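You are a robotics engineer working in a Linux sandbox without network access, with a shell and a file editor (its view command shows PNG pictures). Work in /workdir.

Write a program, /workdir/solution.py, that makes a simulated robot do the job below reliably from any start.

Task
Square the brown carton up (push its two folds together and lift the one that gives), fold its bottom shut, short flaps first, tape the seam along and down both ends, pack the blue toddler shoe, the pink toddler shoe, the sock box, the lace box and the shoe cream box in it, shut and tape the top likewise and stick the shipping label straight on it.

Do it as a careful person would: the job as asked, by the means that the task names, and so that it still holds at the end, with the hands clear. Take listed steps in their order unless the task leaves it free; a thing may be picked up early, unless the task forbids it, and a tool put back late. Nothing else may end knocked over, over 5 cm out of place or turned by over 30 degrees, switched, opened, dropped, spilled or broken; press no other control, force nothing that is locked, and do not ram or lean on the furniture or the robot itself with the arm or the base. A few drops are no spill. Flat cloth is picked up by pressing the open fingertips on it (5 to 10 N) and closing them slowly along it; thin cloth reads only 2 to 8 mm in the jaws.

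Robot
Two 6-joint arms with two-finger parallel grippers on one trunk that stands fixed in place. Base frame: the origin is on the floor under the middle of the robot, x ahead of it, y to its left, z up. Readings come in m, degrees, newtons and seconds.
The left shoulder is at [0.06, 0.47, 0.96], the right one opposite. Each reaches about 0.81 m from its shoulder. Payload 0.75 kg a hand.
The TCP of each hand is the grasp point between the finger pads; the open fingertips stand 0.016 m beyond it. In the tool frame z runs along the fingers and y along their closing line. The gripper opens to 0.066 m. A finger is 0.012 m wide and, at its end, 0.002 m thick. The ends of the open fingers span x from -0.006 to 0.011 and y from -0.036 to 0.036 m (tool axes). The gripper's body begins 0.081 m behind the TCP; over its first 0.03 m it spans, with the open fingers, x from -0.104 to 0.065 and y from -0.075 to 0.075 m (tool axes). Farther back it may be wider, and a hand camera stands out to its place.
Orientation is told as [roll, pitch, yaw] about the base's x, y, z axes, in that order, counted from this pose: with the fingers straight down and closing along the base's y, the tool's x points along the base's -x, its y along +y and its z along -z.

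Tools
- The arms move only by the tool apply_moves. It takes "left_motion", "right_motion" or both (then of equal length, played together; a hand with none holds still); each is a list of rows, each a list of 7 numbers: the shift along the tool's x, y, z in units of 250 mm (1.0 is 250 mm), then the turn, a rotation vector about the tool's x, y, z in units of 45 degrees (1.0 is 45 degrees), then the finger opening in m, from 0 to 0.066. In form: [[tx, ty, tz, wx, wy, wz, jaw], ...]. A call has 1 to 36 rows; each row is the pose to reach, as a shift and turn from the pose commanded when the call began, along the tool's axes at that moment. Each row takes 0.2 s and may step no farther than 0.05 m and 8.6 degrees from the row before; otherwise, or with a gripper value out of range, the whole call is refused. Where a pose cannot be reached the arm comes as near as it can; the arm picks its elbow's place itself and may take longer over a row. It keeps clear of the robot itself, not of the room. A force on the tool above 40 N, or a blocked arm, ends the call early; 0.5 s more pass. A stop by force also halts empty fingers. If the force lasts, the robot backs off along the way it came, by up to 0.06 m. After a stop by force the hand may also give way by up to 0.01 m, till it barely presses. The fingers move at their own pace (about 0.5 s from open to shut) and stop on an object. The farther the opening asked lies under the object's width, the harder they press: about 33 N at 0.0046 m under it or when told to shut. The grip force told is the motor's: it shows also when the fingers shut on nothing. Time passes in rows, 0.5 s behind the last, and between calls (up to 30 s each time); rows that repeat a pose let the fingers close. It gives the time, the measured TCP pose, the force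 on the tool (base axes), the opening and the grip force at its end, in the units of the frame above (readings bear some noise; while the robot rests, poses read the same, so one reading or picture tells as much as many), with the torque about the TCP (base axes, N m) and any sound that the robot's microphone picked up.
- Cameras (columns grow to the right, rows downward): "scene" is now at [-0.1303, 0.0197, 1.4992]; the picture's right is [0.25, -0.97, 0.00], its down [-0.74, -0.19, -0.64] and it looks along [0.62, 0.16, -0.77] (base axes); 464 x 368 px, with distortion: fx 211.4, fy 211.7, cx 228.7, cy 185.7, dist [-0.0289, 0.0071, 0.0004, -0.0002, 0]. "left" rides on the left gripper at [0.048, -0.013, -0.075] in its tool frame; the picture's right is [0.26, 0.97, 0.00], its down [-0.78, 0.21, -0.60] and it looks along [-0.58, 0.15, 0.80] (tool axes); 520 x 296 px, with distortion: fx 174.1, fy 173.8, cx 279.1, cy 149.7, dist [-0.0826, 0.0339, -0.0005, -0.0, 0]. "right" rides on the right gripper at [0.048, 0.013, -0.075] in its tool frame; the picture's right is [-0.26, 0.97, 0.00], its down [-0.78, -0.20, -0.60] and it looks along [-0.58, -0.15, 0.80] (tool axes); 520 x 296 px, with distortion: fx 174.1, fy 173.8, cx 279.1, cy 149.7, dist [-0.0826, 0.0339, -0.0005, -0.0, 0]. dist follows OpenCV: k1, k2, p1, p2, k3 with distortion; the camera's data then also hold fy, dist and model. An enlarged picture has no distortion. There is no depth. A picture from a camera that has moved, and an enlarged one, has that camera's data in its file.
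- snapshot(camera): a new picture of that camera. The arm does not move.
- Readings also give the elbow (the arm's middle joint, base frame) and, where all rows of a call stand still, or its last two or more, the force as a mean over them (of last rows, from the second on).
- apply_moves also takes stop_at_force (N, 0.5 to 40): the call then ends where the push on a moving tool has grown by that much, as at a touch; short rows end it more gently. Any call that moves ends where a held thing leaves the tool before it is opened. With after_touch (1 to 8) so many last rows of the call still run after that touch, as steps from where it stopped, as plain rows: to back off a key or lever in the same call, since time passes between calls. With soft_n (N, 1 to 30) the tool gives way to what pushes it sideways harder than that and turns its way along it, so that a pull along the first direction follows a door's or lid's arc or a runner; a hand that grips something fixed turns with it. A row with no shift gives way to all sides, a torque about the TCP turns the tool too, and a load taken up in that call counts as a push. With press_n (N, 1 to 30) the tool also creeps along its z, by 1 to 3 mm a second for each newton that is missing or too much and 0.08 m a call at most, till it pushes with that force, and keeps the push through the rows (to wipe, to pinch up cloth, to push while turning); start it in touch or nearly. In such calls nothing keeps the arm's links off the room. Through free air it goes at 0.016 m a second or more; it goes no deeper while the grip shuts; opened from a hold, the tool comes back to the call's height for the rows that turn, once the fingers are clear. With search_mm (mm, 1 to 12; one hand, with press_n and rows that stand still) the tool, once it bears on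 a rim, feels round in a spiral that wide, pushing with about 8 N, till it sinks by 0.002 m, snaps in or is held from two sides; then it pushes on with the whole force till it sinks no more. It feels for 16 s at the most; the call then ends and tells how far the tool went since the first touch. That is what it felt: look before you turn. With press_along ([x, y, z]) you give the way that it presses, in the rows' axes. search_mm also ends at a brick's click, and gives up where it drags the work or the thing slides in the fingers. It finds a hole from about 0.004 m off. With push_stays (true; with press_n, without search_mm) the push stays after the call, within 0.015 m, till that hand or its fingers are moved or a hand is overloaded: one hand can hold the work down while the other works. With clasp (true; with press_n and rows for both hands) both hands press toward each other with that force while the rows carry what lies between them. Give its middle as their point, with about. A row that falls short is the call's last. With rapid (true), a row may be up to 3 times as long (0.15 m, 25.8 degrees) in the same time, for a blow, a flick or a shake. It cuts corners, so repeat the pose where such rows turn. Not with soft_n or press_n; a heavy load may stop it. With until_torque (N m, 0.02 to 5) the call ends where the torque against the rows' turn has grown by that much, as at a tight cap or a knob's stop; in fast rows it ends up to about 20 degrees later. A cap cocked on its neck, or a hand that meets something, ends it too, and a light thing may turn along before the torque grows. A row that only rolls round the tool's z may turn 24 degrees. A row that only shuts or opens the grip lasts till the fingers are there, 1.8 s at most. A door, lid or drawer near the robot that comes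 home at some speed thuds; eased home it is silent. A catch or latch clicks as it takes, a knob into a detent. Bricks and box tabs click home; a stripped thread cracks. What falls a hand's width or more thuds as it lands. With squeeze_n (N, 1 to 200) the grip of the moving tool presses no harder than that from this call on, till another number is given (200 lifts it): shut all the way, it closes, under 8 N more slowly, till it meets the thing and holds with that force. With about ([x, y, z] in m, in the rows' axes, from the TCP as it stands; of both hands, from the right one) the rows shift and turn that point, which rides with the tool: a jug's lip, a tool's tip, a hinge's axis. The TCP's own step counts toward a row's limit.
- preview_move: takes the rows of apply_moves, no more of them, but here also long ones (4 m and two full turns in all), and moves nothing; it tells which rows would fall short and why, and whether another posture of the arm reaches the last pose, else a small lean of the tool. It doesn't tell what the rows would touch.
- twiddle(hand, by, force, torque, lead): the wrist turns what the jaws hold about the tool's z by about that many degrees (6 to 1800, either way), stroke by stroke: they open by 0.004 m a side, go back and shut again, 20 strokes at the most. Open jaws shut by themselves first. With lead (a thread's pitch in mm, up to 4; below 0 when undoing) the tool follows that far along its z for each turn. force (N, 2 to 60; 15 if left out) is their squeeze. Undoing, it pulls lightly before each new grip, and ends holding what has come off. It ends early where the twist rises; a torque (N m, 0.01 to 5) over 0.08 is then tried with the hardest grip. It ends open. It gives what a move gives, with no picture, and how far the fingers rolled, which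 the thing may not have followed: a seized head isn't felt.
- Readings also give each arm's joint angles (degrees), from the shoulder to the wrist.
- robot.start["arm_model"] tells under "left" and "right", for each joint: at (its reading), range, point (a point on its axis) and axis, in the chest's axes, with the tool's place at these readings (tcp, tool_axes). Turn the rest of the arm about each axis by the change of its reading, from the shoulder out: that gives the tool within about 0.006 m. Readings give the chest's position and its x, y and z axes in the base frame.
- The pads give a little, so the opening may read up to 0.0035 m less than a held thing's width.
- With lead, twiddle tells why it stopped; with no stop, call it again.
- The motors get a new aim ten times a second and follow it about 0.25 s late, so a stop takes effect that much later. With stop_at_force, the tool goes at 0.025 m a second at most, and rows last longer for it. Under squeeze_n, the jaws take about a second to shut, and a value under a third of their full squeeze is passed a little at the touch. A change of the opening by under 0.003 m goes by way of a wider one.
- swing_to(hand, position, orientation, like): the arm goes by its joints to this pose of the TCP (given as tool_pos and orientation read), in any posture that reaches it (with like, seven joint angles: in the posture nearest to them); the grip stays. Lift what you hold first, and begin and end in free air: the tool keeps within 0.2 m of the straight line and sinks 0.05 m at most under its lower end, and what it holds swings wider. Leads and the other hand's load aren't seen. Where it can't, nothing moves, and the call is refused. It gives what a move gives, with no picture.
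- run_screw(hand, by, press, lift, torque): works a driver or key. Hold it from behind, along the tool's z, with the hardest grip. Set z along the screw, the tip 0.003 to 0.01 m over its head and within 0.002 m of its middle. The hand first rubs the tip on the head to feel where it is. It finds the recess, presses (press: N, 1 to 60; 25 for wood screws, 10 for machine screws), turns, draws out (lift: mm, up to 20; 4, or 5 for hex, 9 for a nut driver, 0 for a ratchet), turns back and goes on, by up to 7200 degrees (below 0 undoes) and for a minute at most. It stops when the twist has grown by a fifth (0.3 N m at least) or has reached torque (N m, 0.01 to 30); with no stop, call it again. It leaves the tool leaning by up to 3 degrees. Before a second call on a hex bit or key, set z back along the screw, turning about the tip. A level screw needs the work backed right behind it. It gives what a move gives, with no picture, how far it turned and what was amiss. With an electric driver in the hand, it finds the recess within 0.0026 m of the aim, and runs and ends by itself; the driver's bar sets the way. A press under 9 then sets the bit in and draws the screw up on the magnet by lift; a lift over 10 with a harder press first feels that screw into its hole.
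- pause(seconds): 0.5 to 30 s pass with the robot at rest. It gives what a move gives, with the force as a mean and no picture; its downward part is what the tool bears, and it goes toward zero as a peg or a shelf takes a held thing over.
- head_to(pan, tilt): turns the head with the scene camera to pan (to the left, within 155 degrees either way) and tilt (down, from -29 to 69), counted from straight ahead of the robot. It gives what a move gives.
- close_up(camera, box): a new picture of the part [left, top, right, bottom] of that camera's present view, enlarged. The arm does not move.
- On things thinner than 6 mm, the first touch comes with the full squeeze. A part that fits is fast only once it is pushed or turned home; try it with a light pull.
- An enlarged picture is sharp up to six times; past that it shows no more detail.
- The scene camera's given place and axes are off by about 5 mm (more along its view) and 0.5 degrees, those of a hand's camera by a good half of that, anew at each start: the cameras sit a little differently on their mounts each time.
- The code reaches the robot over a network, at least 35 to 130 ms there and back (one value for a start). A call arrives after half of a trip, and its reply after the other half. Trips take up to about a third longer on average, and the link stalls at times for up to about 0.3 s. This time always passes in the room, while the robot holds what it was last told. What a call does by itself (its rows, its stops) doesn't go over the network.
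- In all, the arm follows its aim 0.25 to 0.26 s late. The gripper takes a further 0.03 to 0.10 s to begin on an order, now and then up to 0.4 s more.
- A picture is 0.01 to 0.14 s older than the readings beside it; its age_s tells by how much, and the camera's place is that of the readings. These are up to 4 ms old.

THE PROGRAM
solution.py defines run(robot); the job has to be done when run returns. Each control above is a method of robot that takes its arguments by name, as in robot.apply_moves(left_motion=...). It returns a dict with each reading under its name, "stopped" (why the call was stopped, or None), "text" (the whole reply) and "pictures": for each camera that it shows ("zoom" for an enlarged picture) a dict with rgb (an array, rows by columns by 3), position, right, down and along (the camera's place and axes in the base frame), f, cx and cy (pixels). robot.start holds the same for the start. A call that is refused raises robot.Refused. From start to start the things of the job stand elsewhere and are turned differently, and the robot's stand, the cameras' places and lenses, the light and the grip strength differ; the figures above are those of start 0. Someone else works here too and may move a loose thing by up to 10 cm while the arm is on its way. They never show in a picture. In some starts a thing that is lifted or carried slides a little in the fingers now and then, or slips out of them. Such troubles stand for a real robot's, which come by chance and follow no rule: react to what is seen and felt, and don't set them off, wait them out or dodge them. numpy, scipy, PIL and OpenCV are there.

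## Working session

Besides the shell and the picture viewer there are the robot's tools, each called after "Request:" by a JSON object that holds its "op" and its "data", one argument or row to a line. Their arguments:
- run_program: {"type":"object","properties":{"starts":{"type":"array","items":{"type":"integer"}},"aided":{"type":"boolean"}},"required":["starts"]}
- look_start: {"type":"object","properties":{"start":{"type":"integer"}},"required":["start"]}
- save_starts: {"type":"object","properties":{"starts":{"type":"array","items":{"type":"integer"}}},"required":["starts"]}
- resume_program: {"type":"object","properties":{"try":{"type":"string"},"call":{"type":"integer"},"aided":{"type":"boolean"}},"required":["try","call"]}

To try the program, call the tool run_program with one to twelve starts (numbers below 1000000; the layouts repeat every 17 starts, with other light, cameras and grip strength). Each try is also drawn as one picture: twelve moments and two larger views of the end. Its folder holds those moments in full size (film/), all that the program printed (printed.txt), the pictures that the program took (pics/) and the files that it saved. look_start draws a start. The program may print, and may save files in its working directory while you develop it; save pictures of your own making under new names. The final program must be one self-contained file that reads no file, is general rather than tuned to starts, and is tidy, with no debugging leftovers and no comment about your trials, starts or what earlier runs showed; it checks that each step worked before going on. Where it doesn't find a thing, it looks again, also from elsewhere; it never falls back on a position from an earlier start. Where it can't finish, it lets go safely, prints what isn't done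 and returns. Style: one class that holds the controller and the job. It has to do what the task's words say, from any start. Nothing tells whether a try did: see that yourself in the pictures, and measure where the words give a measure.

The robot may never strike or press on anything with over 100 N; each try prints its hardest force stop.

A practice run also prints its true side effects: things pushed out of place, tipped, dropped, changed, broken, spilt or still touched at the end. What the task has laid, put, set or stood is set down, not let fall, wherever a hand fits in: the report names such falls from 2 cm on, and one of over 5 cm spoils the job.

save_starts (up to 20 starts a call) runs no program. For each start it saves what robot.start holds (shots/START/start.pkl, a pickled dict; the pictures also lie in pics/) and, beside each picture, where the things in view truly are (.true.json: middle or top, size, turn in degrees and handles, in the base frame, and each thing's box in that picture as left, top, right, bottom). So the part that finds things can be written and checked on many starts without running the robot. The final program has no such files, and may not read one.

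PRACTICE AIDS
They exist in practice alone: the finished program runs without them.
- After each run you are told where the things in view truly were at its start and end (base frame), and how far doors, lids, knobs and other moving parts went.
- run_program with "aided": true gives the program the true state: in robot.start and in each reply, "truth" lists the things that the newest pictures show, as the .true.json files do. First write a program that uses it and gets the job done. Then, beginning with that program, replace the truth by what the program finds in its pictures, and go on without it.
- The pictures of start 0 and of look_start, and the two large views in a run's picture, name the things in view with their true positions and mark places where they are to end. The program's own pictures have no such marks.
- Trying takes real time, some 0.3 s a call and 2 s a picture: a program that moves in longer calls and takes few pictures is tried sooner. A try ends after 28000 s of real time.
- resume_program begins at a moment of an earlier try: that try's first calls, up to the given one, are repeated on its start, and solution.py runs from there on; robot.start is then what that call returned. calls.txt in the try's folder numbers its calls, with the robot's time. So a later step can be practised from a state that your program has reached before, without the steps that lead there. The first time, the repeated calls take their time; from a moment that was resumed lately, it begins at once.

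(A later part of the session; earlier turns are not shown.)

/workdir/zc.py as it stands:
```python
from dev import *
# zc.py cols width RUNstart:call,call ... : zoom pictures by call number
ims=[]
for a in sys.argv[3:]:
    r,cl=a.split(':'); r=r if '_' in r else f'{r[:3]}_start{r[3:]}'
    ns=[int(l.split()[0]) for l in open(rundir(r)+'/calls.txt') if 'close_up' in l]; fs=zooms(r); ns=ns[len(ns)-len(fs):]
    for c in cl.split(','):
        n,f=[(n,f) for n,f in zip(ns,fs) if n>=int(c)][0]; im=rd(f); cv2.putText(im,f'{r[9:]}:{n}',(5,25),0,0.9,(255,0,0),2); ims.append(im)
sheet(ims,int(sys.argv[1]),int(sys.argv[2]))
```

```bash
cd /workdir; ls runs | tail -15; cat sm; cat lg; sed -n 1,330p dev.py
```

```text
123_start102
123_start107
123_start114
124_start103
124_start104
124_start105
124_start106
124_start107
124_start109
124_start110
124_start112
124_start114
124_start115
124_start118
124_start119
#!/bin/bash
# sm RUN [pattern]: troubles of each start, plus lines that match
for d in runs/$1_start*; do echo "--${d#*start}"; grep -E "^== |Could not|STOP|${2:-^ERR}" $d/log.txt | sed 's/tilt90 //; s/ [lrfb]-\?[0-9]\+//g; s/ w4[0-9]//g' | cut -c1-120 | awk '/^==/{h=$2;next}{print h": "$0}'; done
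#!/bin/bash
# lg RUN[_startS] [lines]
for d in /workdir/runs/$( [[ $1 == *_* ]] && echo $1 || printf '%03d*' $1); do echo $(basename $d); sed '/roller/s/ box\[.* L e/ e/' $d/log.txt | cut -c1-450 | tail -${2:-60}; done
import sys,os,time,pickle,glob,json
import numpy as np, cv2, warnings; warnings.simplefilter("ignore")
from base import *
from lib import proj,ray,onz,loadpic
np.set_printoptions(precision=3,suppress=True,linewidth=160)
class DevMix:
    n=0; truth={}; seen={}
    def __init__(s,robot):
        s.extra=('scene' not in robot.start.get('pictures',{}))+('left_tool_pos' not in robot.start)
        if 'scene' not in robot.start.get('pictures',{}): robot.start.setdefault('pictures',{}).update(robot.snapshot(camera='scene')['pictures'])
        if 'left_tool_pos' not in robot.start: robot.start.update({k:v for k,v in robot.pause(seconds=0.5).items() if k!='pictures'})
        super().__init__(robot)
    def call(s,name,**k):
        s.dump(); r=super().call(name,**k); s.n+=1
        if r.get('truth'): s.truth={t['name']:t for t in r['truth']}; s.seen={**s.seen,**s.truth}
        if r.get('stopped'): print('STOP',s.n,r['stopped'][:90])
        for k,v in r.items():
            if 'hear' in k and set(str(v))<=set('rip, '): print('r'*str(v).count('rip'),end=' ')
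            elif 'reach' in k or 'sound' in k or 'hear' in k: print('!!',s.n,k[:10],str(v)[:110])
        return r
    def force(s,h): return np.array(s.reading[h+'_wrist_force'])
    def dump(s):
        if getattr(s.robot,'dry',0)!=1:
            with open('state2.pkl','ab') as f: pickle.dump((s.n,{k:v for k,v in s.__dict__.items() if k not in('robot','reading','sc','scene','extra')},{k:v for k,v in s.reading.items() if k not in('pictures','text')}),f)
    def look(s,point,width,*a):
        v=super().look(point,width,*a)
        if getattr(s.robot,'dry',0)!=1:
            with open('views.pkl','ab') as f: pickle.dump(dict(n=s.n,who=sys._getframe(1).f_code.co_name,view=tuple(v),truth=s.truth,q={h:s.joints(h) for h in HANDS},held=tuple(s.held or ()),box=tuple(s.box or ()),point=point),f)
        return v
    def restore(s,run,call):
        s.__dict__.update(state_at(run,call)[1]); s.n=call+s.extra; s.aim={h:Pose(*a) for h,a in s.aim.items()}
    def rep(s,tag='',hs=HANDS):
        o=f"[{s.n}] {tag}"
        for h in hs:
            p,R=s.measured(h)
            o+=f" {h[0]}{p} e{np.round((p-s.aim[h][0])*1e3).astype(int)} F{np.round(s.force(h)).astype(int)} w{s.width(h)}"
        print(' '.join(o.split()))
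    def tru(s,tag='',names=('brown carton','brown carton inside')):
        T=s.truth; o=[]
        for n,t in sorted(T.items()):
            if 'now' in t and abs(t['now'])>0.6: o.append(''.join(w[0] for w in n.split()[2:])+f"={t['now']:.0f}")
        for n in names:
            if n in T: o.append(f"{n.split()[-1]}{T[n].get('centre',T[n].get('top'))} y{T[n]['yaw']:.0f} t{T[n].get('tilt','')}")
        print(f'[{s.n}]',tag,' '.join(o))
    def snap(s,cam='scene'): return s.call('snapshot',camera=cam)['pictures'][cam]
    def at(s,P,size,cam='scene'):
        P=np.asarray(P,float)
        if cam=='scene':
            if not hasattr(s,'sc'): s.sc=s.snap()
            pic=s.sc; W,H=464,368
        else:
            p,R=s.measured(cam); g=SIDE[cam]
            pic=dict(position=p+R@vec(0.048,-0.013*g,-0.075),right=R@vec(0.26*g,0.97,0),down=R@vec(-0.78,0.21*g,-0.6),along=R@vec(-0.58,0.15*g,0.8),f=174.1,cx=279.1,cy=149.7); W,H=520,296
        u,v=proj(pic,P); w=min(size/2/np.linalg.norm(P-pic['position'])*pic['f'],W/2-1); h=w*H/W
        u=np.clip(u,w,W-w); v=np.clip(v,h,H-h)
        return s.call('close_up',camera=cam,box=[int(b) for b in (u-w,v-h,u+w,v+h)])['pictures']['zoom']
class Dev(DevMix,Packer): pass
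def states(run):
    o=[]
    with open(glob.glob(rundir(run)+'/state*.pkl')[0],'rb') as f:
        try:
            while True: o.append(pickle.load(f))
        except EOFError: return o
class Dry:
    dry=1
    class Refused(Exception): pass
    def __init__(s,start=14,reading=None):
        s.start=pickle.load(open(f'/workdir/shots/{start}/start.pkl','rb')); s.start.update(reading or {}); s.start={k:v for k,v in s.start.items() if k!='heard' and 'reach' not in k}; s.start['stopped']=None; s.r=dict(s.start)
    ymax=0
    def put(s,h,p,R,q):
        if h=='left': s.ymax=max(s.ymax,0.5+0.3*np.sin(np.radians(-q[1]))*np.sin(np.radians(q[0])),(p+HAND@R.T)[:,1].max(),forward(h,q)[2][4][0][1]+0.04)
        s.r=dict(s.r); s.r[h+'_tool_pos']=list(p); s.r[h+'_orientation']=Rot.from_matrix(R@DOWN).as_euler('xyz',degrees=True); s.r[h+'_joint angles']=np.insert(q,2,0)
    def swing_to(s,hand,position,orientation,like):
        p,R=vec(*position),Rot.from_euler('xyz',orientation,degrees=True).as_matrix()@DOWN; s.put(hand,p,R,nearest(hand,p,R,np.delete(like,2))); return s.r
    def apply_moves(s,**k):
        for h in HANDS:
            if h+'_motion' in k:
                p0=np.array(s.r[h+'_tool_pos']); R0=Rot.from_euler('xyz',s.r[h+'_orientation'],degrees=True).as_matrix()@DOWN; q=np.delete(s.r[h+'_joint angles'],2)
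                for w in np.array(k[h+'_motion']):
                    p=p0+R0@w[:3]*0.25; R=R0@Rot.from_rotvec(w[3:6]*45,degrees=True).as_matrix(); q=nearest(h,p,R,q)
                s.put(h,p,R,q); s.r[h+'_gripper_width']=w[6]
                if os.environ.get('Q'): print('  q',h[0],q.astype(int))
        return s.r
    def pause(s,**k): return s.r
    def head_to(s,**k): return dict(s.r,pictures=s.start['pictures'])
    def snapshot(s,camera): return {'pictures':s.start['pictures']}
    def close_up(s,camera,box): return {'pictures':{'zoom':s.start['pictures'][camera]}}
def true_carton(T):
    """middle, axes (length toward the left wall, front->back, bottom->top), rack angle"""
    g=lambda n:T.get('brown carton '+n)
    W={w:g(w+' wall') for w in ('left','right','back') if g(w+' wall')}
    phi=[180-t['now'] if w=='back' else t['now'] for w,t in W.items()]
    phi=phi[0] if phi else 90.
    c,s=cs(phi); d=vec(-c,s,0); n=vec(s,c,0)
    A=[];B=[]
    loc={'left':0.125*X,'right':-0.125*X,'back':0.085*d,'front':-0.085*d}; out={'left':n,'right':-n,'back':Y,'front':-Y}
    for w,t in W.items(): A.append(loc[w]+0.00175*out[w]);B.append(t['centre'])
    for w in loc:
        for e,sg in (('bottom',-1),('top',1)):
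            t=g(f'{w} {e} flap')
            if t:
                a=loc[w]+0.00175*out[w]+sg*Z*(0.052 if w in('left','right') else 0.0555); ax=np.cross(sg*Z,-out[w])
                for k in (-0.08,0.08): A.append(a+k*ax); B.append(vec(*t['pivot'])+k*vec(*t['axis']))
    A=np.array(A);B=np.array(B)
    R=Rot.align_vectors(B-B.mean(0),A-A.mean(0))[0].as_matrix(); p=B.mean(0)-R@A.mean(0)
    return p,R,phi,np.abs(A@R.T+p-B).max()
def _tc(s,tag=''):
    try:
        p,R,phi,e=true_carton(s.truth)
        s.tru(f"{tag} c{p} yaw{np.degrees(np.arctan2(-R[0,0],R[1,0])):.0f} ax{np.round(R[:,2],2)}",()); return p,R
    except Exception as e: print('no truth'); return vec(0.36,0.1,0.88),np.column_stack([Y,X,-Z])
DevMix.tc=_tc
def both(L): return {h:[o[h] for o in L] for h in L[0]}
def state_at(run,call):
    if os.path.exists(rundir(run)+'/state2.pkl'): return [s for s in states(run) if s[0]==call][-1]
    L=[l.split() for l in open(rundir(run)+'/calls.txt')]
    later=sum(int(l[0])>call and l[3] not in('snapshot','close_up') for l in L)-(L[-1][3]=='head_to')
    return states(run)[-1-later+('092' in rundir(run))]
def rundir(run): return glob.glob('/workdir/runs/%03d*'%run)[0] if isinstance(run,int) else '/workdir/runs/'+run
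def dry(run,call): return Dry(int(rundir(run).split('start')[1])%17,state_at(run,call)[2])
def _see(b,t,p=1,C=vec(0.38,0.08,0.92),size=0.6):
    if p: b.at(C,size)
    b.rep(); c,R=b.tc(t); return c,turn(Z,np.degrees(np.arctan2(-R[0,0],R[1,0])))
DevMix.see=_see
def true_gun(T):
    t=T['red tape gun']; c=vec(*t['centre']); d=vec(*t['handles'][0])-c; best=[]
    def res(x):
        R=Rot.from_rotvec(x).as_matrix()
        return np.r_[(R@vec(-0.0933,-0.017,0)-d)*1000,np.degrees(np.arccos(np.clip(R[2,2],-1,1)))-t['tilt'],(np.abs(R[2])@t['size']-np.ptp(t['foot_top_z']))*500]
    return c,res
def _tg(b,tag='',guess=None):
    if 'red tape gun' not in b.truth or isinstance(b.robot,Dry): return
    c,res=true_gun(b.truth); p,T=b.measured('left')
    r=least_squares(res,Rot.from_matrix(T@b.held[1]).as_rotvec()); R=Rot.from_rotvec(r.x).as_matrix(); P=c+R@vec(0.141,-0.05,0)
    print(' '.join(f"[{b.n}] {tag} roller{P} u{R[:,0].round(2)} w{R[:,2].round(2)} inhand{(T.T@(P-p)*1000).round()} {Rot.from_matrix(DOWN.T@T.T@R).as_rotvec(degrees=True).round()} fit{r.cost:.0f}".split()))
    return T.T@(P-p),T.T@R
DevMix.tg=_tg
def _gunkit(b,c,A):
    top=c+0.0573*Z
    def gun(y,z,lean=0,F=(0,0),x=0):
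        T=A@turn(X,-lean)@np.column_stack([-Z,-Y,-X])@b.held[1].T
        return Pose(top+A@vec(x,y,z)-T@b.held[0],T,0,3.5*Z+A@vec(0,*F),np.cross(T@b.held[0],A@vec(0,*F)+1.5*Z))
    def see(t,y=-0.12,z=-0.01,p=1,size=0.22):
        if p: b.at(top+A@vec(0,y,z),size)
        if isinstance(b.robot,Dry) or 'red tape gun' not in b.truth: return b.held
        cc,R,phi,_=true_carton(b.truth); g,res=true_gun(b.truth); p,T=b.measured('left'); B=turn(Z,np.degrees(np.arctan2(-R[0,0],R[1,0])))
        W=Rot.from_rotvec(least_squares(res,Rot.from_matrix(T@b.held[1]).as_rotvec()).x).as_matrix(); P=g+W@vec(0.141,-0.05,0); u=B.T@W[:,0]
        fl=[t['now'] for n,t in b.truth.items() if 'flap' in n and ('front' in n or 'back' in n) and t['now']>20]
        print(' '.join(f"[{b.n}] {t} roller{(B.T@(P-cc-0.0573*Z)*1000).round()} lean{np.degrees(np.arctan2(-u[1],-u[2])):.0f} side{np.degrees(np.arcsin(u[0])):.0f} inhand{(T.T@(P-p)*1000).round()} e{(A.T@(p-b.aim['left'].p)*1000).round()} F{(A.T@b.force('left')).round()} M{(A.T@b.reading['left_wrist_torque']).round(1)} w{b.width('left')} box{(A.T@(cc-c)*1000).round()} {fl}".replace('. ',' ').replace('.]',']').split()))
        return T.T@(P-p),T.T@W
    return gun,see
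DevMix.gunkit=_gunkit
def _cal14(b):
    b.offset={'left':vec(-1.6,-0.4,0.3,3.5,3.2,0),'right':vec(0.5,0,-0.1,0.5,0.8,0)}
    for h in HANDS:
        q=nearest(h,*b.aim[h][:2],b.joints(h)); p,R,_=forward(h,q+b.offset[h]); b.aim[h]=b.aim[h]._replace(p=p,axes=R)
DevMix.cal14=_cal14
M14=vec(5,5.5,-5.2,-0.4,-0.6,-0.5)
def loadview(f,mount=np.zeros(6)):
    d=json.load(open(f[:-4]+'.json')); ax=Rot.from_matrix(np.column_stack([d[k] for k in ('right','down','along')])).as_matrix()
    return remounted(View(cv2.imread(f)[...,::-1].copy(),vec(*d['position']),ax,d['f'],vec(d['cx'],d['cy'])),mount)
def ortho(v,c,R,w,h,k=2000):
    g=np.stack(np.meshgrid(np.arange(-w/2,w/2,1/k),np.arange(h/2,-h/2,-1/k)),-1)
    return cv2.remap(v.rgb,project(v,c+g@R[:,:2].T).astype('f'),None,1)
def grid(im,k=2000,d=0.02):
    h,w=im.shape[:2]; im=im.copy()
    for i in range(-20,21):
        col=(0,255,0) if i==0 else (0,160,255); x=int(w/2+i*d*k); y=int(h/2+i*d*k)
        if 0<=x<w: im[::4,x]=col
        if 0<=y<h: im[y,::4]=col
    return im
def save(im): cv2.imwrite('/workdir/pics/a.png',np.ascontiguousarray(im[...,::-1]))

def fmt(x): return ' '.join(str(x).replace('. ',' ').replace('.]',']').split()).replace('[ ','[')
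class TruthMix:
    def tbox(b):
        if any('flap' in n for n in b.truth): b.lastc=true_carton(b.truth)
        c,R,phi,_=b.lastc; y=R[:,0]*np.sign(R[1,0]+R[0,0]); return Place(c+0.0573*Z,turn(Z,np.degrees(np.arctan2(-y[0],y[1])))),R,phi
    def tgun(b):
        g,res=true_gun(b.truth); p,T=b.measured('left')
        W=Rot.from_rotvec(least_squares(res,Rot.from_matrix(T@b.held[1]).as_rotvec()).x).as_matrix(); return g+W@GUN_ROLLER,W
    def note(b,tag,box=None):
        if isinstance(b.robot,Dry): print(' ',tag,b.joints('left').astype(int),b.joints('right').astype(int)); return
        b.at(vec(0.38,0.1,0.88),0.6); o=f'[{b.n}] {tag}'
        try:
            B,R,phi=b.tbox(); t=f" box{(B.p*1000).round()} {heading(B):.0f} tilt{np.degrees(np.arccos(abs(R[2,2]))):.0f} rack{phi:.0f} "
            e='top' if R[2,2]>0 else 'bottom'; t+=' '.join(f"{w[0]}{b.truth[n]['now']:.0f}" for w in ('left','right','front','back') if (n:=f'brown carton {w} {e} flap') in b.truth)
            o+=t*(t!=getattr(b,'lastt','')); b.lastt=t
        except Exception: B=Place(0*X,np.eye(3))
        for h in HANDS[:1 if box else 2]: o+=f" {h[0].upper()} e{(B.axes.T@(b.measured(h)[0]-b.aim[h].p)*1000).round()} F{(B.axes.T@b.force(h)).round()} w{b.width(h)*1000:.0f}"
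        if box and 'red tape gun' in b.truth:
            P,W=b.tgun(); u=B.axes.T@W[:,0]; p,T=b.measured('left')
            o+=f" roller{(B.axes.T@(P-B.p)*1000).round()} lean{np.degrees(np.arctan2(-u[1],-u[2])):.0f} side{np.degrees(np.arcsin(u[0])):.0f} inhand{(T.T@(P-p)*1000).round()} M{(B.axes.T@b.reading['left_wrist_torque'])[0]:.2f} w{b.width('left')*1000:.1f}"
        print(fmt(o))
class Stub:
    def find_gun(b):
        if isinstance(b.robot,Dry): return Place(vec(0.479,0.416,0.769),turn(Z,10))
        b.snap(); t=b.seen.get('red tape gun',dict(centre=(0.479,0.416,0.769),yaw=10)); return Place(vec(*t['centre']),turn(Z,t['yaw']))
    def find_roller(b):
        if isinstance(b.robot,Dry): return b.held
        b.snap(); P,W=b.tgun(); p,T=b.measured('left'); return Place(T.T@(P-p),T.T@W)
    def find_label(b):
        if isinstance(b.robot,Dry): return Place(vec(0.685,0.235,0.815),np.eye(3))
        b.snap(); t=b.seen['shipping label']; return Place(vec(*t['centre']),turn(Z,t['yaw']+90))
    def show(b,label):
        if isinstance(b.robot,Dry): return b.note('label')
        b.at(b.aim['left'].p+0.04*b.aim['left'].axes[:,2],0.3); t=b.truth.get('shipping label',{})
        print(fmt(f"[{b.n}] tip{b.measured('left')[0]+0.016*b.measured('left')[1][:,2]} F{b.force('left').round()} w{b.width('left')} {t.get('centre')} y{t.get('yaw')} t{t.get('tilt')} {t.get('foot_top_z')}"))
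    def find_box(b,guess):
        if isinstance(b.robot,Dry): return guess
        b.at(guess.p,0.6); return b.tbox()[0]
class Aided(Stub,TruthMix,DevMix,Packer): pass

def guarded(f):
    def g(robot):
        try: f(robot)
        except Exception as e:
            import traceback; print('ERR',repr(e)[:300],[f'{x.name}:{x.lineno}' for x in traceback.extract_tb(e.__traceback__)][1:])
    return g

def views(run):
    o=[]
    with open(rundir(run)+'/views.pkl','rb') as f:
        try:
            while True: o.append(pickle.load(f)); o[-1]['view']=View(*o[-1]['view'])
        except EOFError: return o
PAL=dict(other=(0,255,255),bench=(150,150,150),white=(255,255,255),dark=(0,0,0),violet=(90,0,160),blue=(80,160,255),pink=(255,150,200),brown=(150,110,50),tape=(255,170,0),red=(255,0,0),orange=(255,90,0),yellow=(255,255,0),green=(0,200,0),hidden=(0,70,70),grey=(80,80,80))
def paint(v): return np.array([PAL[k] for k in KINDS],np.uint8)[v.kinds]
def overlay(v,parts,P,im=None):
    im=(v.rgb if im is None else im).copy()
    for p in parts: cv2.polylines(im,[cv2.convexHull((16*project(v,P.p+p.corners@P.axes.T)).astype(np.int32))],True,(0,255,0),1,cv2.LINE_AA,4)
    return im
def sheet(ims,cols,w):
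    ims=[cv2.resize(i,(w,int(w*.8)),interpolation=cv2.INTER_AREA) for i in ims]; ims+=[ims[0]*0]*(-len(ims)%cols)
    save(np.vstack([np.hstack(ims[i:i+cols]) for i in range(0,len(ims),cols)]))

TN={'blue shoe':'blue toddler shoe','pink shoe':'pink toddler shoe','label':'shipping label','tape gun':'red tape gun','flat carton':'brown carton inside'}
def tplace(T,name):
    t=T.get(TN.get(name,name))
    if not t: return None
    A=turn(Z,t['yaw']+90*(name.endswith('box') or name in('label','flat carton')))
    c=vec(*t['top'])+A@vec(0.05,0.126,0) if 'carton' in name else vec(*t['centre'])
    return Place(vec(*c[:2],THINGS[name].height),A)
def ps(P): return fmt(f"{(P.p[:2]*1000).round()} {heading(P):.0f}")
class Log(TruthMix,DevMix,Packer):
    """real perception; prints how it compares with the truth (aided runs)"""
    def note(b,tag,*a):
        if tag not in b.quiet: super().note(tag,*a)
    quiet=('shorts','astride','pinch','stood','out','right','left')
    def note_push(b,push):
        if not push: return
        b.snap()
        if 'red tape gun' not in b.truth: return print(push,end='; ')
        B=b.tbox()[0]; P,W=b.tgun(); W=B.axes.T@W; u=W[:,0]; p,T=b.measured('left')
        print(fmt(f"{push}{(B.axes.T@(P-B.p)*1000).round()}t{np.degrees(np.arcsin(W[1,2])):.0f} h{(T.T@(P-p)*1000).round()[:2]}M{-B.axes[:,0]@b.reading['left_wrist_torque']:.2f};"),end=' ')
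    def note_hold(b,view,model,x): print(' hold',fmt(x.round()),fmt(np.round(likeness(view,*model(x)),2)))
    def note_glance(b,name,view,place):
        l=b.places[name]; print(' glance',fmt(((place.p-l.p)[:2]*1000).round()),round(angle_between(place.axes,l.axes)),fmt(np.round(likeness(view,THINGS[name].parts,place),2)))
    def find(b,name):
        P=super().find(name); T=tplace(b.truth,name)
        if T and (np.linalg.norm(P.p-T.p)>0.012 or abs((heading(P)-heading(T)+90)%180-90)>6): print(f'[{b.n}] OFF',name,ps(P),'true',ps(T))
        return P
    def pick(b,name):
        print(f'[{b.n}] pick',name,ps(b.places[name]),fmt('%.0f %s'%b.best_hold(name,b.places[name]))); return super().pick(name)
    def plan_room(b,*a): n,P=super().plan_room(*a); print(' to',P and ps(P)); return n,P
    def find_tube(b): P,r=super().find_tube(); print(' tube',ps(P),round(r)); return P,r
    def note_goods(b):
        b.at(b.box.p,0.4); B=b.tbox()[0]
        print(fmt(' goods '+' '.join(f"{n[:4]}{(B.axes.T@(vec(*t['centre'])-B.p)*1000).round()} t{t.get('tilt',0)}" for n in GOODS if n not in b.places and (t:=b.truth.get(TN.get(n,n))))))
    def note_label(b,view,want,seen):
        t=b.truth.get('shipping label'); B=b.tbox()[0] if t else None
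        print(fmt(f" label off{(want.axes.T@(seen.p-want.p)*1000).round()} {heading(seen)-heading(want):.0f} {np.round(likeness(view,LABEL,seen),2)}"+(f" true{(B.axes.T@(vec(*t['centre'])-B.p)*1000).round()} {(t['yaw']-heading(B)+45)%90-45:.0f} t{t.get('tilt')}" if t else '')))
    def attempt(b,words,method,*a):
        def m(*a):
            assert b.reading['time_s']<1900,'LATE'
            try: method(*a)
            except Exception as e:
                import traceback; print(f'[{b.n}] FAIL',[f'{x.name}:{x.lineno}' for x in traceback.extract_tb(e.__traceback__)][1:-1]); b.note('fail'); raise
        return super().attempt(words,m,*a)
    def find_box(b,*f):
        P=super().find_box(*f); o=''
        if any('flap' in n for n in b.truth): o=ps(b.tbox()[0])
        if o: T=b.tbox()[0]; print(fmt(f" berr{(T.axes.T@(P.p-T.p)*1000)[:2].round()}{heading(P)-heading(T):+.0f}"+(f' {b.flaps.round()}' if len(f)>1 else '')),end=' ')
        return P
    def find_roller(b):
        super().find_roller(); o=''
        if 'red tape gun' in b.truth: P,W=b.tgun(); p,T=b.measured('left'); o=f"{(T.T@(P-p)*1000).round()} {angle_between(W,T@b.held.axes):.0f}"
        print(fmt(f' held {(b.held.p*1000).round()} true {o}'))
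class DryJob(Log):
    def calibrate(b): b.park(*HANDS)
    def look(b,*a): return None
    def approach(b,h,name,go): go(b.places[name]); return b.places[name]
    def width(b,h): return 0.022
    def measured(b,h): return b.aim[h][:2] if hasattr(b,'aim') and b.aim[h].push.any() else super().measured(h)
    def tip_of(b,h): return b.aim[h].p+0.016*b.aim[h].axes[:,2]
    def note(b,*a):
        if os.environ.get('Q'): super().note(*a)
    def find(b,name):
        if name not in b.places: b.places[name]=tplace(b.T,name)
        return b.places[name]
    def find_tube(b): b.k=getattr(b,'k',-1)+1; return b.places['flat carton'],-6
    def find_box(b,*f): b.flaps=np.zeros(4); return b.box
    def find_roller(b): b.held=Place(vec(.141,.032,.131),turn(Y,-5)@GUN_SLANT.T)
    def note_goods(b): pass
    def check_hold(b): pass
    def note_label(b,*a): pass
    def note_push(b,*a): pass
    def roll(b,*a,**k): super().roll(*a,**k); b.heard+='snap'*int(a[0][0]==0.17); return 'rip'
    def plan_room(b,*a):
        b.look=lambda *a:b.room; P=super().plan_room(*a); del b.look; return P
def job(robot,first=0,last=99,AT=None,extra=None,retry=False,before=None):
    import contextlib,traceback
    b=Log(robot); err=None
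    if AT: b.restore(*AT)
    if before: before(b)
    for h in HANDS: robot.start['pictures'].setdefault(h,dict(rgb=np.zeros((296,520,3))))
    with open('log.txt','w',buffering=1) as o, contextlib.redirect_stdout(o):
        try:
            for i,(w,f,*a) in list(enumerate(b.steps()))[first:last+1]:
                print(f'== {i} @{b.n}')
                if not retry: f(*a)
                elif not b.attempt(w,f,*a): raise RuntimeError(f'step {i}')
            if extra: extra(b)
        except Exception as e: err=f"ERR {repr(e)[:200]} {[f'{x.name}:{x.lineno}' for x in traceback.extract_tb(e.__traceback__)][1:]}"; print(err)
    b.dump(); print((err or 'END')[:60],b.n)
def jobs(robot,run,D,**k):
    s=int(os.getcwd().split('start')[1]); call,first,last,*bf=D[s]
    job(robot,first,last,(f'{run}_start{s}',call),before=bf[0] if bf else None,**k)
rd=lambda f:cv2.imread(f)[...,::-1].copy()
zooms=lambda r:sorted(glob.glob(rundir(r)+'/pics/*zoom.png'),key=lambda f:int(os.path.basename(f).split('_')[0]))
```

```bash
cd /workdir; ./lg 124_start107 70 | cut -c1-220; ./sm 124 | awk '/--104/,/--105/'; tail -3 runs/124_start104/log.txt | cut -c1-200
```

```text
124_start107
== 0 @0
== 1 @159
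 to [492 -497] 164
[174] pick lace box [561 -116] -177 0 (180, 70, 0)
 glance [-8 2] 1 [0.62 0.01]
 to [346 -484] 101
[204] pick sock box [273 -192] -36 10 (180, 80, 0)
 glance [-3 3] 1 [0.27 0.18]
 glance [-2 3] 2 [0.28 0.17]
 to [542 -282] 179
[245] pick blue shoe [448 -236] -13 2 (0, 90, 0)
 glance [-5 3] 0 [0.75 0.05]
 hold [-4 1 1 -4] [0.4 0.12]
== 2 @276
[305] floor [0 -0.002] box[336 58 804] -10 tilt90 rack2 l0 f0 b0 L e[-2 1 3] F[-4 2 13] w45 R e[1 0 3] F[-4 -9 14] w45
[315] taken [0 -0.001] box[337 61 804] -9 tilt90 rack2 l0 f0 b0 L e[2 1 0] F[-2 15 6] w44 R e[2 1 -0] F[-0 -14 3] w44
STOP 316 stopped in row 13 (left hand): the arm was blocked (hand on something outside); the comman
[316] FAIL ['square_up:1133', 'open_folds:1116', 'move_folds:1077', 'move:587']
[317] fail box[335 60 804] -10 tilt90 rack2 l0 f0 b0 L e[0 0 0] F[-1 0 3] w44 R e[0 0 0] F[-3 -2 1] w44
Could not square the carton up: stopped in row 13 (left hand): the arm was blocked (hand on something outside); the commanded pose is now the measured one
 tube [370 270] -9 -88
[355] floor [-0 -0.003] box[336 60 804] -10 tilt90 rack2 l0 f0 b0 L e[-1 1 3] F[-5 2 12] w44 R e[1 2 4] F[-4 -12 17] w45
[365] taken [-0 -0.003] box[337 63 804] -9 tilt90 rack2 l0 f0 b0 L e[3 1 -0] F[-2 11 7] w44 R e[2 1 -0] F[-0 -14 5] w44
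[379] floor [0 -0.003] box[331 62 804] -7 tilt90 rack2 l0 f0 b0 L e[-1 0 1] F[-4 2 11] w44 R e[2 4 4] F[-4 -10 13] w45
[389] taken [0 -0.003] box[333 65 804] -6 tilt90 rack2 l0 r0 f0 b0 L e[5 1 -0] F[-1 16 4] w44 R e[5 2 0] F[-1 -20 7] w44
STOP 390 stopped in row 27 (right hand): the arm was blocked (hand on something outside); the comma
[390] FAIL ['square_up:1133', 'open_folds:1116', 'move_folds:1077', 'move:587']
[391] fail box[333 67 804] -6 tilt90 rack2 l-1 f1 b-0 L e[0 0 0] F[0 0 -0] w44 R e[0 0 0] F[2 2 1] w44
Could not square the carton up: stopped in row 27 (right hand): the arm was blocked (hand on something outside); the commanded pose is now the measured one
 tube [354 279] -5 -88
[427] floor [0 -0.001] L e[0 0 3] F[-2 2 10] w44 R e[-1 2 2] F[-2 -5 8] w44
[437] taken [0 -0.001] box[333 70 804] -5 tilt90 rack2 l-1 f1 b-0 L e[4 1 -0] F[-1 13 2] w44 R e[1 2 1] F[-2 -15 7] w44
STOP 438 stopped in row 28 (right hand): the arm was blocked (hand on something outside); the comma
[438] FAIL ['square_up:1133', 'open_folds:1116', 'move_folds:1077', 'move:587']
[439] fail box[332 70 804] -6 tilt90 rack2 l-1 f1 b-0 L e[0 0 0] F[1 -0 -0] w44 R e[0 0 0] F[3 3 0] w44
Could not square the carton up: stopped in row 28 (right hand): the arm was blocked (hand on something outside); the commanded pose is now the measured one
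 tube [353 282] -4 -90
[476] floor [-0 -0.002] L e[-2 1 1] F[-4 2 12] w44 R e[2 2 3] F[-4 -9 14] w45
[486] taken [0.001 -0.002] box[333 74 804] -5 tilt90 rack2 l-1 f1 b-0 L e[4 2 0] F[-3 18 12] w44 R e[2 3 0] F[-0 -14 3] w44
[488] opened box[331 76 828] -6 tilt87 rack6 l-0 r0 f0 b0 L e[7 3 3] F[-2 13 9] w44 R e[4 -33 -56] F[7 -20 -28] w44
[489] FAIL ['square_up:1133', 'open_folds:1121']
[490] fail box[328 58 805] -6 tilt90 rack2 l-1 f1 b-0 L e[0 -13 4] F[-0 0 2] w44 R e[-5 11 7] F[-4 -6 9] w44
Could not square the carton up: the folds do not give
 tube [356 266] -7 -89
[525] floor [-0 -0.003] box[328 55 804] -8 tilt90 rack2 l-1 f1 b-0 L e[-1 1 3] F[-5 4 14] w44 R e[1 2 2] F[-3 -6 9] w44
[535] taken [-0 -0.003] box[329 58 804] -7 tilt90 rack2 l-1 f1 b-0 L e[1 1 -0] F[-4 15 8] w44 R e[2 1 -0] F[0 -18 7] w44
STOP 536 stopped in row 28 (right hand): the arm was blocked (hand on something outside); the comma
[536] FAIL ['square_up:1133', 'open_folds:1116', 'move_folds:1077', 'move:587']
[537] fail box[330 58 804] -8 tilt90 rack2 l-1 f1 b-0 L e[0 0 0] F[1 -0 0] w44 R e[0 0 0] F[2 1 -0] w44
Could not square the carton up: stopped in row 28 (right hand): the arm was blocked (hand on something outside); the commanded pose is now the measured one
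 tube [358 269] -7 -88
[574] floor [-0 -0.001] box[330 57 804] -8 tilt90 rack2 l-1 f1 b-0 L e[-2 -0 1] F[-3 2 11] w44 R e[0 2 4] F[-5 -10 15] w45
[584] taken [0.001 0 ] box[330 61 804] -7 tilt90 rack2 l-1 f1 b-0 L e[3 3 -1] F[-0 14 0] w44 R e[0 3 1] F[-3 -14 3] w44
STOP 585 stopped in row 14 (left hand): the arm was blocked (hand on something outside); the comman
[585] FAIL ['square_up:1133', 'open_folds:1116', 'move_folds:1077', 'move:587']
[586] fail box[326 61 804] -8 tilt90 rack2 l-1 f1 b1 L e[0 0 0] F[1 1 0] w44 R e[0 0 0] F[-1 -2 2] w44
Could not square the carton up: stopped in row 14 (left hand): the arm was blocked (hand on something outside); the commanded pose is now the measured one
ERR RuntimeError('step 2') []
--104
0: ERR AttributeError("Can't get local object 'spread.<locals>.g'") ['attempt:279', 'attempt:1670', 'm:278', 'note:248', 'n
--105
== 0 @0
[0] FAIL ['calibrate:708', 'park:641', 'swing:563', 'play:602', 'send:613', 'call:14']
ERR AttributeError("Can't get local object 'spread.<locals>.g'") ['attempt:279', 'attempt:1670', 'm:278', 'note:248', 'note:184', 'at:49', 'snap:45', 'call:14', 'dump:24']
```

```bash
cd /workdir; export OMP_NUM_THREADS=1; cat st.py; python st.py 124_start107 484 490; grep -n "" runs/124_start107/calls.txt | sed -n 484,490p | cut -c1-200; python zc.py 3 520 124107:486,488,439
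```

```text
from dev import *
# st.py RUN a b : readings per call in the box frame
r=sys.argv[1]; r=int(r) if r.isdigit() else r
for n,d,rd_ in states(r):
    if int(sys.argv[2])<=n<=int(sys.argv[3]):
        b=Log.__new__(Log); b.__dict__.update(d); b.reading=rd_; B=b.box or Place(0*X,np.eye(3))
        o=f"{n} {rd_['time_s']:.0f}"
        for h in HANDS: o+=f" {h[0]}{(B.axes.T@(b.measured(h)[0]-B.p)*1000).round()} e{(B.axes.T@(b.measured(h)[0]-b.aim[h].p)*1000).round()} F{(B.axes.T@b.force(h)).round()} w{b.width(h)*1000:.1f}"
        if b.held: p,T=b.measured('left'); o+=f" R{(B.axes.T@(p+T@b.held.p-B.p)*1000).round()} M{B.axes[:,0]@rd_['left_wrist_torque']:.2f}"
        if o[o.index(' l'):]!=globals().get('last'): print(fmt(o),rd_.get('heard',''))
        last=o[o.index(' l'):]
484 797 l[355 291 759] e[5 2 0] F[-2 10 10] w44.2 r[321 -147 758] e[2 2 0] F[-3 -11 4] w44.0 
485 798 l[355 291 759] e[5 2 0] F[-2 18 12] w44.0 r[321 -146 757] e[2 3 0] F[-1 -14 3] w44.0 
487 805 l[357 291 762] e[7 2 3] F[-1 13 9] w43.6 r[322 -143 808] e[0 -33 -56] F[5 -20 -28] w44.0 
489 810 l[349 276 766] e[-1 -13 4] F[-0 0 2] w43.8 r[315 -137 768] e[-4 12 7] F[-4 -6 9] w44.4 
484:484 797.4 s apply_moves
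485:485 798.4 s apply_moves
486:486 798.5 s close_up
487:487 804.8 s apply_moves
488:488 805.0 s close_up
489:489 809.7 s apply_moves
490:490 809.8 s close_up
```

View /workdir/pics/a.png

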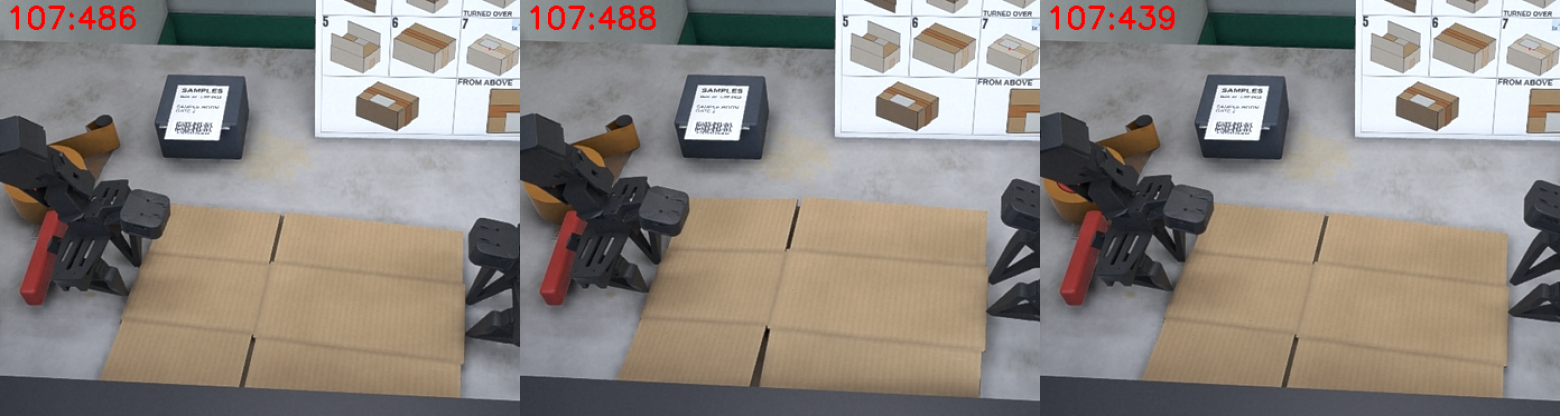

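```bash
cd /workdir; awk '/^== 2/,/^== 3/' runs/124_start112/log.txt | sed 's/tilt90 //; s/ w4[0-9]//g' | cut -c1-150 | head -24; echo; for r in 124 123 122; do for d in runs/${r}_start*; do echo -n "${d#runs/} "; grep -m1 -E "opened|STOP" $d/log.txt | sed 's/tilt90 //; s/ [lrfb]-\?[0-9]\+//g; s/ w4[0-9]//g' | cut -c1-120; done; done
```

```text
== 2 @208
[239] floor [-0.003 -0.003] box[392 176 804] -3 rack2 l0 b0 L e[3 1 2] F[-3 1 8] R e[2 4 6] F[-6 -8 10]
[249] taken [-0.003 -0.003] box[391 189 804] -2 rack2 l0 b0 L e[5 9 1] F[-1 20 10] R e[2 4 1] F[-3 -15 3]
[265] floor [-0.002 -0.003] box[329 180 804] 1 rack2 l0 r-0 b0 L e[-1 1 1] F[-2 3 17] R e[3 2 8] F[-6 -7 10]
[275] taken [-0.001 -0.003] box[330 185 804] 2 rack2 l0 L e[5 3 0] F[-0 18 3] R e[6 1 6] F[-2 -17 5]
[277] opened box[324 149 804] 2 rack2 l0 b0 L e[0 -13 2] F[-1 -1 -0] R e[-15 13 3] F[-0 0 -3]
[277] FAIL ['square_up:1133', 'open_folds:1121']
[278] fail L e[0 -13 2] F[-1 -1 -0] R e[-15 13 3] F[-0 0 -3]
Could not square the carton up: the folds do not give
 tube [318 360] 4 -92
 to [495 -365] -90
[300] pick sock box [298 -232] -48 10 (0, 80, 0)
 glance [-3 -2] 7 [0.52 0.08]
[346] floor [-0.002 -0.004] box[324 149 804] 2 rack2 l0 r-0 f0 b0 L e[-3 -1 1] F[-5 6 20] R e[4 -1 6] F[-7 -8 12]
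[356] taken [-0.001 -0.004] box[324 151 804] 3 rack2 l0 r-0 f0 b0 L e[2 2 -1] F[0 18 7] R e[7 -4 0] F[-2 -18 5]
[372] floor [-0.002 -0.003] box[330 150 804] -0 rack2 l0 r-0 b0 L e[-1 1 1] F[-4 2 12] R e[5 2 8] F[-6 -9 12]
[382] taken [-0.001 -0.003] box[332 153 804] 1 rack2 l0 f0 L e[4 3 -1] F[-0 17 3] R e[5 -3 3] F[-4 -22 7]
[384] opened box[327 115 804] 2 rack2 l0 b0 L e[1 -15 1] F[-0 -0 0] R e[-12 12 2] F[0 -1 -3]
[384] FAIL ['square_up:1133', 'open_folds:1121']
[385] fail L e[1 -15 1] F[-0 -0 0] R e[-12 12 2] F[0 -1 -3]
Could not square the carton up: the folds do not give
 tube [321 327] 3 -91
 to [500 -202] 56
[407] pick pink shoe [437 -245] 2 2 (0, 90, 0)

124_start103 [359] opened box[336 129 860] 2 rack44 L e[4 -4 -0] F[0 8 1] R e[-3 7 5] F[-2 -9 2]
124_start104 124_start105 STOP 200 stopped in row 16 (right hand): the held thing left the tool; the commanded pose is now th
124_start106 [308] opened box[333 202 860] 0 rack44 L e[-4 -2 -0] F[-2 8 -1] R e[-0 2 5] F[0 -8 1]
124_start107 STOP 316 stopped in row 13 (left hand): the arm was blocked (hand on something outside); the comman
124_start109 [375] opened box[331 183 860] -1 rack43 L e[1 1 -0] F[-1 10 -0] R e[-0 1 3] F[-1 -11 4]
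124_start110 [305] opened box[335 207 861] 3 rack44 L e[3 -1 1] F[-1 6 -2] R e[-2 3 4] F[-0 -8 1]
124_start112 [277] opened box[324 149 804] 2 rack2 L e[0 -13 2] F[-1 -1 -0] R e[-15 13 3] F[-0 0 -3]
124_start114 [365] opened box[329 161 860] -1 rack44 L e[2 -1 -1] F[-2 10 -4] R e[-1 3 4] F[0 -8 2]
124_start115 [373] opened box[334 58 860] 1 rack44 L e[3 -1 0] F[-3 10 6] R e[1 3 4] F[1 -7 1]
124_start118 [306] opened box[338 200 861] 5 rack45 L e[4 -1 -0] F[0 11 -2] R e[1 4 5] F[-2 -11 3]
124_start119 [573] opened box[332 297 862] -2 rack46 L e[-2 -3 1] F[-0 7 -2] R e[-1 4 10] F[-2 -10 3]
123_start102 STOP 379 stopped in row 13 (right hand): the force on the tool passed its limit at 49 N (the readin
123_start107 [316] opened box[322 23 804] -9 rack2 L e[-6 -11 0] F[-0 0 2] R e[-7 4 -2] F[-0 -1 -4]
123_start114 [333] opened box[323 178 875] -2 rack60 L e[2 -2 0] F[2 4 3] R e[0 2 5] F[-0 -5 0]
122_start102 STOP 281 stopped in row 12 (right hand): the held thing left the tool; the commanded pose is now th
122_start105 [304] opened box[333 159 860] -1 rack44 L e[0 -5 0] F[-2 7 -1] R e[-1 4 1] F[1 -8 1]
122_start107 [371] opened box[320 20 804] -5 rack2 L e[-3 -18 2] F[-2 1 0] R e[-8 8 1] F[1 -0 -3]
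122_start108 [308] opened box[324 203 862] 0 rack46 L e[-1 -4 -0] F[1 5 -4] R e[-4 6 10] F[-1 -8 1]
122_start110 STOP 302 stopped in row 11 (right hand): the arm was blocked (hand on something outside); the comma
122_start111 [252] opened box[339 113 860] 2 rack44 L e[2 -4 0] F[-1 8 8] R e[-4 4 1] F[0 -7 -0]
122_start114 [331] opened box[318 105 804] -1 rack2 L e[-1 -14 1] F[-1 -0 1] R e[-14 10 0] F[-0 1 -3]
122_start116 [272] opened box[341 73 860] -3 rack44 L e[4 -2 0] F[-1 10 7] R e[-2 4 2] F[-0 -6 -0]
```

```bash
cd /workdir; awk '/^== 13/,0' runs/124_start115/log.txt | sed 's/tilt0 //; s/; the comm.*//' | cut -c1-330 | head -40
```

```text
== 13 @703
berr[5 -1]+1 berr[4 5]-0 == 14 @716
berr[2 5]-1 [-2 -5 -2 6] [730] rolled box[366 89 857] -24 rack91 l98 r105 f-1 b55 L e[5 1 4] F[-4 -3 18] w64 R e[-5 -0 1] F[-0 2 7] w0
berr[1 3]-1 [737] level box[365 90 856] -24 tilt1 rack91 l97 r87 f35 b57 L e[3 2 2] F[-3 -2 20] w64 R e[2 0 -1] F[10 7 2] w0
[739] long box[366 90 856] -25 rack91 l97 r90 f90 b56 L e[5 2 2] F[1 -3 17] w64 R e[-7 3 10] F[1 6 20] w0
berr[1 3]-1 [747] level box[367 90 855] -24 rack91 l90 r90 f90 b40 L e[1 4 -4] F[-6 0 1] w0 R e[-4 2 9] F[-0 2 19] w0
[749] long box[366 90 855] -25 rack91 l90 r90 f90 b90 L e[4 4 8] F[-2 -1 24] w0 R e[-4 2 8] F[1 1 19] w0
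[752] held box[366 90 855] -25 rack91 l90 r90 f86 b90 L e[3 2 1] F[0 0 -3] w0 R e[0 1 11] F[1 2 22] w66
 glance [-3 2] 0 [0.81 0.05]
berr[1 2]-0 held [154 32 108] true [155 35 109] 1
7.5[-13 -142 -71]t4 h[159 4]M1.13; 7.5[-22 -142 -53]t-2 h[163 3]M1.15; berr[0 2]-0 held [151 32 120] true [153 35 120] 1
9[-16 -142 -70]t9 h[152 9]M1.46; 9[-37 -143 -54]t-7 h[166 2]M1.45; berr[0 2]-0 held [150 32 126] true [155 27 125] 3
9[-22 -141 -71]t0 h[161 7]M1.54; 9[-24 -142 -55]t-3 h[164 4]M1.49; berr[1 2]-0 held [154 32 125] true [161 31 121] 6
9[-48 -141 -67]t-2 h[168 10]M1.52; 9[-53 -141 -49]t-5 h[171 7]M1.61; berr[0 2]-0 held [160 32 121] true [167 24 119] 8
11[-26 -141 -68]t3 h[167 8]M1.73; 11[-24 -141 -52]t3 h[166 5]M1.75; berr[1 2]-0 [841] FAIL ['seal:1539', 'lay_strip:1510']
[842] fail box[367 90 854] -24 rack91 l90 r90 f86 b90 L e[-2 -5 -2] F[4 -2 -3] w19 R e[2 0 11] F[-0 0 22] w66
Could not shut and tape its top: the tape does not stick
held [165 32 119] true [170 24 118] 8
STOP 853 stopped in row 1 (left hand): the force on the tool passed its limit at 40 N (the readings
[865] level box[351 50 854] -2 rack91 l88 r88 f52 b61 L e[-13 -5 -14] F[-6 5 3] w19 R e[-15 7 -7] F[3 3 -0] w0
[867] long box[357 41 855] -2 rack91 r90 f90 b53 L e[-17 8 -26] F[-3 6 12] w19 R e[-1 2 9] F[3 4 17] w0
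[867] FAIL ['seal:1537', 'shut:1322', 'fold_long_flaps:1272']
[868] fail L e[-17 8 -26] F[-3 6 12] w19 R e[-1 2 9] F[3 4 17] w0
Could not shut and tape its top: a long flap does not go down
held [202 32 -22] true [201 40 -21] 5
[886] level box[369 38 855] -8 rack91 l88 r88 f53 b51 L e[-1 -3 -2] F[-5 3 0] w18 R e[-13 4 -0] F[4 5 0] w0
STOP 887 stopped in row 10 (left hand): the force on the tool passed its limit at 46 N (the reading
[887] FAIL ['seal:1537', 'shut:1322', 'fold_long_flaps:1270', 'move:587']
[888] fail box[383 34 855] -14 rack91 l94 r90 f90 b56 L e[0 0 0] F[-4 1 2] w19 R e[0 0 0] F[0 -1 3] w0
Could not shut and tape its top: stopped in row 10 (left hand): the force on the tool passed its limit at 46 N (the readings are from after the stop)
held [204 32 -0] true [206 37 -6] 6
[908] level box[384 31 855] -16 rack91 l88 r88 f53 b46 L e[2 1 -0] F[-3 2 -2] w18 R e[-17 4 -8] F[-5 -8 -0] w0
STOP 909 stopped in row 10 (left hand): the force on the tool passed its limit at 48 N (the reading
[909] FAIL ['seal:1537', 'shut:1322', 'fold_long_flaps:1270', 'move:587']
[910] fail box[385 30 855] -16 rack91 l90 r90 f90 b65 L e[0 0 0] F[-3 2 5] w18 R e[0 0 0] F[-2 -2 1] w0
Could not shut and tape its top: stopped in row 10 (left hand): the force on the tool passed its limit at 48 N (the readings are from after the stop)
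STOP 913 stopped in row 3 (right hand): the force on the tool passed its limit at 40 N (the reading
held [205 32 -23] true [205 34 -27] 5
[927] FAIL ['seal:1537', 'shut:1322', 'fold_long_flaps:1266', 'move:584']
[928] fail box[399 20 855] -22 rack91 l88 r88 f53 b53 L e[-3 -1 -3] F[1 0 -2] w18 R e[-6 2 -4] F[-1 -1 2] w0
```

```bash
cd /workdir; export OMP_NUM_THREADS=1; for r in 122 124; do for d in runs/${r}_start*; do grep -E "^7.5\[" $d/log.txt | sed 's/ r\+ / /g; s/t-\?[0-9]* h/ h/g' | awk -F';' -v d=${d#runs/} '{print d, $1";"$2";"$4}' | cut -c1-130; done; done; python st.py 124_start115 845 857 | cut -c1-200
```

```text
122_start105 7.5[-6 -146 -60] h[139 11]M1.03; 7.5[-2 -143 -43] h[138 8]M0.94; 7.5[-1 -143 -8] h[136 6]M0.85
122_start105 7.5[-10 -143 -57] h[145 12]M1.01; !! 712 heard snap, rip;
122_start105 7.5[-3 -144 -42] h[141 5]M0.99; 7.5[5 -144 -24] h[136 6]M0.96; r [721] end box[367 84 855] -25 tilt0 rack90 l90 r90 f
122_start111 7.5[-6 -143 -59] h[143 17]M0.95; 7.5[4 -146 -44] h[135 12]M0.89; 7.5[7 -144 -5] h[134 13]M0.93
122_start111 7.5[-1 -146 -57] h[145 20]M0.93; !! 679 heard snap, rip;
122_start111 7.5[3 -145 -42] h[142 15]M0.90; 7.5[12 -145 -22] h[137 16]M0.96; r [688] end L e[-5 -6 -1] F[1 -5 3] w22 roller[9 -81
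122_start116 7.5[-2 -144 -66] h[147 14]M0.94; 7.5[-12 -141 -50] h[153 13]M0.89; 7.5[-15 -142 -12] h[155 10]M0.84
122_start116 7.5[-4 -144 -52] h[147 9]M0.94; 7.5[-2 -143 -31] h[147 10]M0.89; r [684] end box[371 92 855] -27 tilt0 rack90 l90 r90
124_start103 7.5[-6 -144 -60] h[146 9]M0.82; 7.5[-7 -143 -44] h[145 8]M0.90; 7.5[-6 -143 -3] h[145 8]M0.82
124_start103 7.5[-2 -142 -43] h[153 13]M0.93; 7.5[-2 -143 -24] h[153 10]M0.91; r [793] end L e[-2 -4 -0] F[3 -5 3] w22 roller[10 -
124_start105 7.5[-16 -142 -67] h[145 8]M1.04; !! 789 heard rip, snap, rip;
124_start105 7.5[-6 -144 -49] h[139 3]M0.96; 7.5[-13 -141 -31] h[143 4]M0.99; r [798] end box[370 81 854] -26 tilt0 rack90 l90 r90
124_start105 7.5[-6 -143 -56] h[141 13]M0.97; 7.5[-3 -143 -40] h[138 10]M0.97; 7.5[5 -145 -0] h[133 9]M0.80
124_start106 7.5[-1 -141 -41] h[153 10]M0.65; 7.5[5 -143 -23] h[150 8]M0.82; r [728] end box[363 91 854] -26 tilt0 rack90 l90 r90 
124_start109 7.5[-7 -142 -59] h[156 11]M0.94; !! 808 heard snap, rip;
124_start109 7.5[-2 -141 -43] h[154 6]M0.97; 7.5[-4 -142 -24] h[155 4]M0.85; r [817] end box[367 91 854] -27 tilt0 rack92 l90 r90 
124_start110 7.5[-2 -143 -59] h[156 15]M0.96; 7.5[3 -144 -43] h[152 10]M0.96; 7.5[0 -143 -6] h[155 9]M0.86
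124_start110 7.5[-2 -142 -45] h[158 10]M0.90; 7.5[-4 -142 -26] h[160 10]M0.95; r [796] end box[360 94 854] -25 tilt0 rack90 l90 r9
124_start115 7.5[-13 -142 -71] h[159 4]M1.13; 7.5[-22 -142 -53] h[163 3]M1.15;
124_start118 7.5[-5 -145 -61] h[149 9]M0.89; 7.5[-2 -144 -46] h[148 6]M0.84; 7.5[1 -144 -8] h[147 6]M0.84
124_start118 7.5[-8 -141 -44] h[155 16]M0.93; 7.5[-4 -145 -24] h[152 13]M0.89; [720] seek -0.004 box[362 95 855] -23 tilt0 rack91 
845 1579 l[-70 199 250] e[-2 -4 -2] F[2 -1 -3] w19.4 r[161 -469 386] e[1 -2 1] F[1 0 2] w65.5 R[-86 195 48] M0.16 
846 1580 l[-70 199 250] e[-2 -4 -2] F[2 -0 -4] w19.4 r[162 -469 386] e[1 -3 1] F[1 0 1] w65.5 R[-86 195 48] M0.19 
847 1581 l[-69 199 274] e[-1 -4 -1] F[1 0 -6] w19.4 r[162 -469 386] e[1 -3 1] F[1 0 1] w65.5 R[-83 194 71] M0.15 
848 1582 l[-70 200 253] e[-3 -3 0] F[3 -0 -2] w19.4 r[162 -469 386] e[1 -3 1] F[0 -0 1] w65.5 R[-86 196 50] M0.18 
849 1583 l[-70 200 252] e[-3 -3 -1] F[2 1 -2] w19.4 r[162 -469 386] e[1 -3 1] F[1 0 1] w65.5 R[-86 196 49] M0.17 
850 1583 l[-70 200 252] e[-3 -3 -1] F[2 1 -2] w19.4 r[162 -469 386] e[1 -3 1] F[1 0 1] w65.5 R[-90 195 47] M0.17 
851 1589 l[-5 307 135] e[1 -4 0] F[-7 -1 -7] w18.8 r[162 -469 386] e[1 -3 1] F[1 -0 1] w65.5 R[91 327 -46] M-0.13 
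852 1596 l[24 342 -99] e[-7 1 8] F[-15 -5 24] w18.6 r[161 -470 386] e[0 -3 1] F[-0 -0 1] w65.5 R[200 448 -80] M-0.42 
853 1597 l[26 344 -98] e[0 0 0] F[4 -2 0] w24.1 r[161 -470 386] e[0 0 0] F[-0 -1 -0] w65.5 R[201 451 -78] M-0.05 
854 1605 l[-176 256 384] e[-4 -5 -1] F[0 -0 -6] w21.5 r[159 -464 387] e[-1 3 2] F[0 -0 0] w65.5 R[-230 280 187] M0.17 
855 1606 l[-176 262 385] e[-4 1 0] F[-2 0 -7] w21.5 r[159 -464 387] e[-1 3 2] F[0 -0 0] w65.5 R[-232 284 188] M0.09 
856 1606 l[-175 262 386] e[-4 1 1] F[-2 1 -8] w21.5 r[159 -464 385] e[-1 2 0] F[0 1 3] w65.5 R[-232 284 189] M0.10 
857 1608 l[-175 262 386] e[-4 1 1] F[-2 -0 -8] w21.5 r[159 -464 385] e[-1 2 -0] F[-0 2 2] w65.5 R[-232 284 189] M0.15 
```

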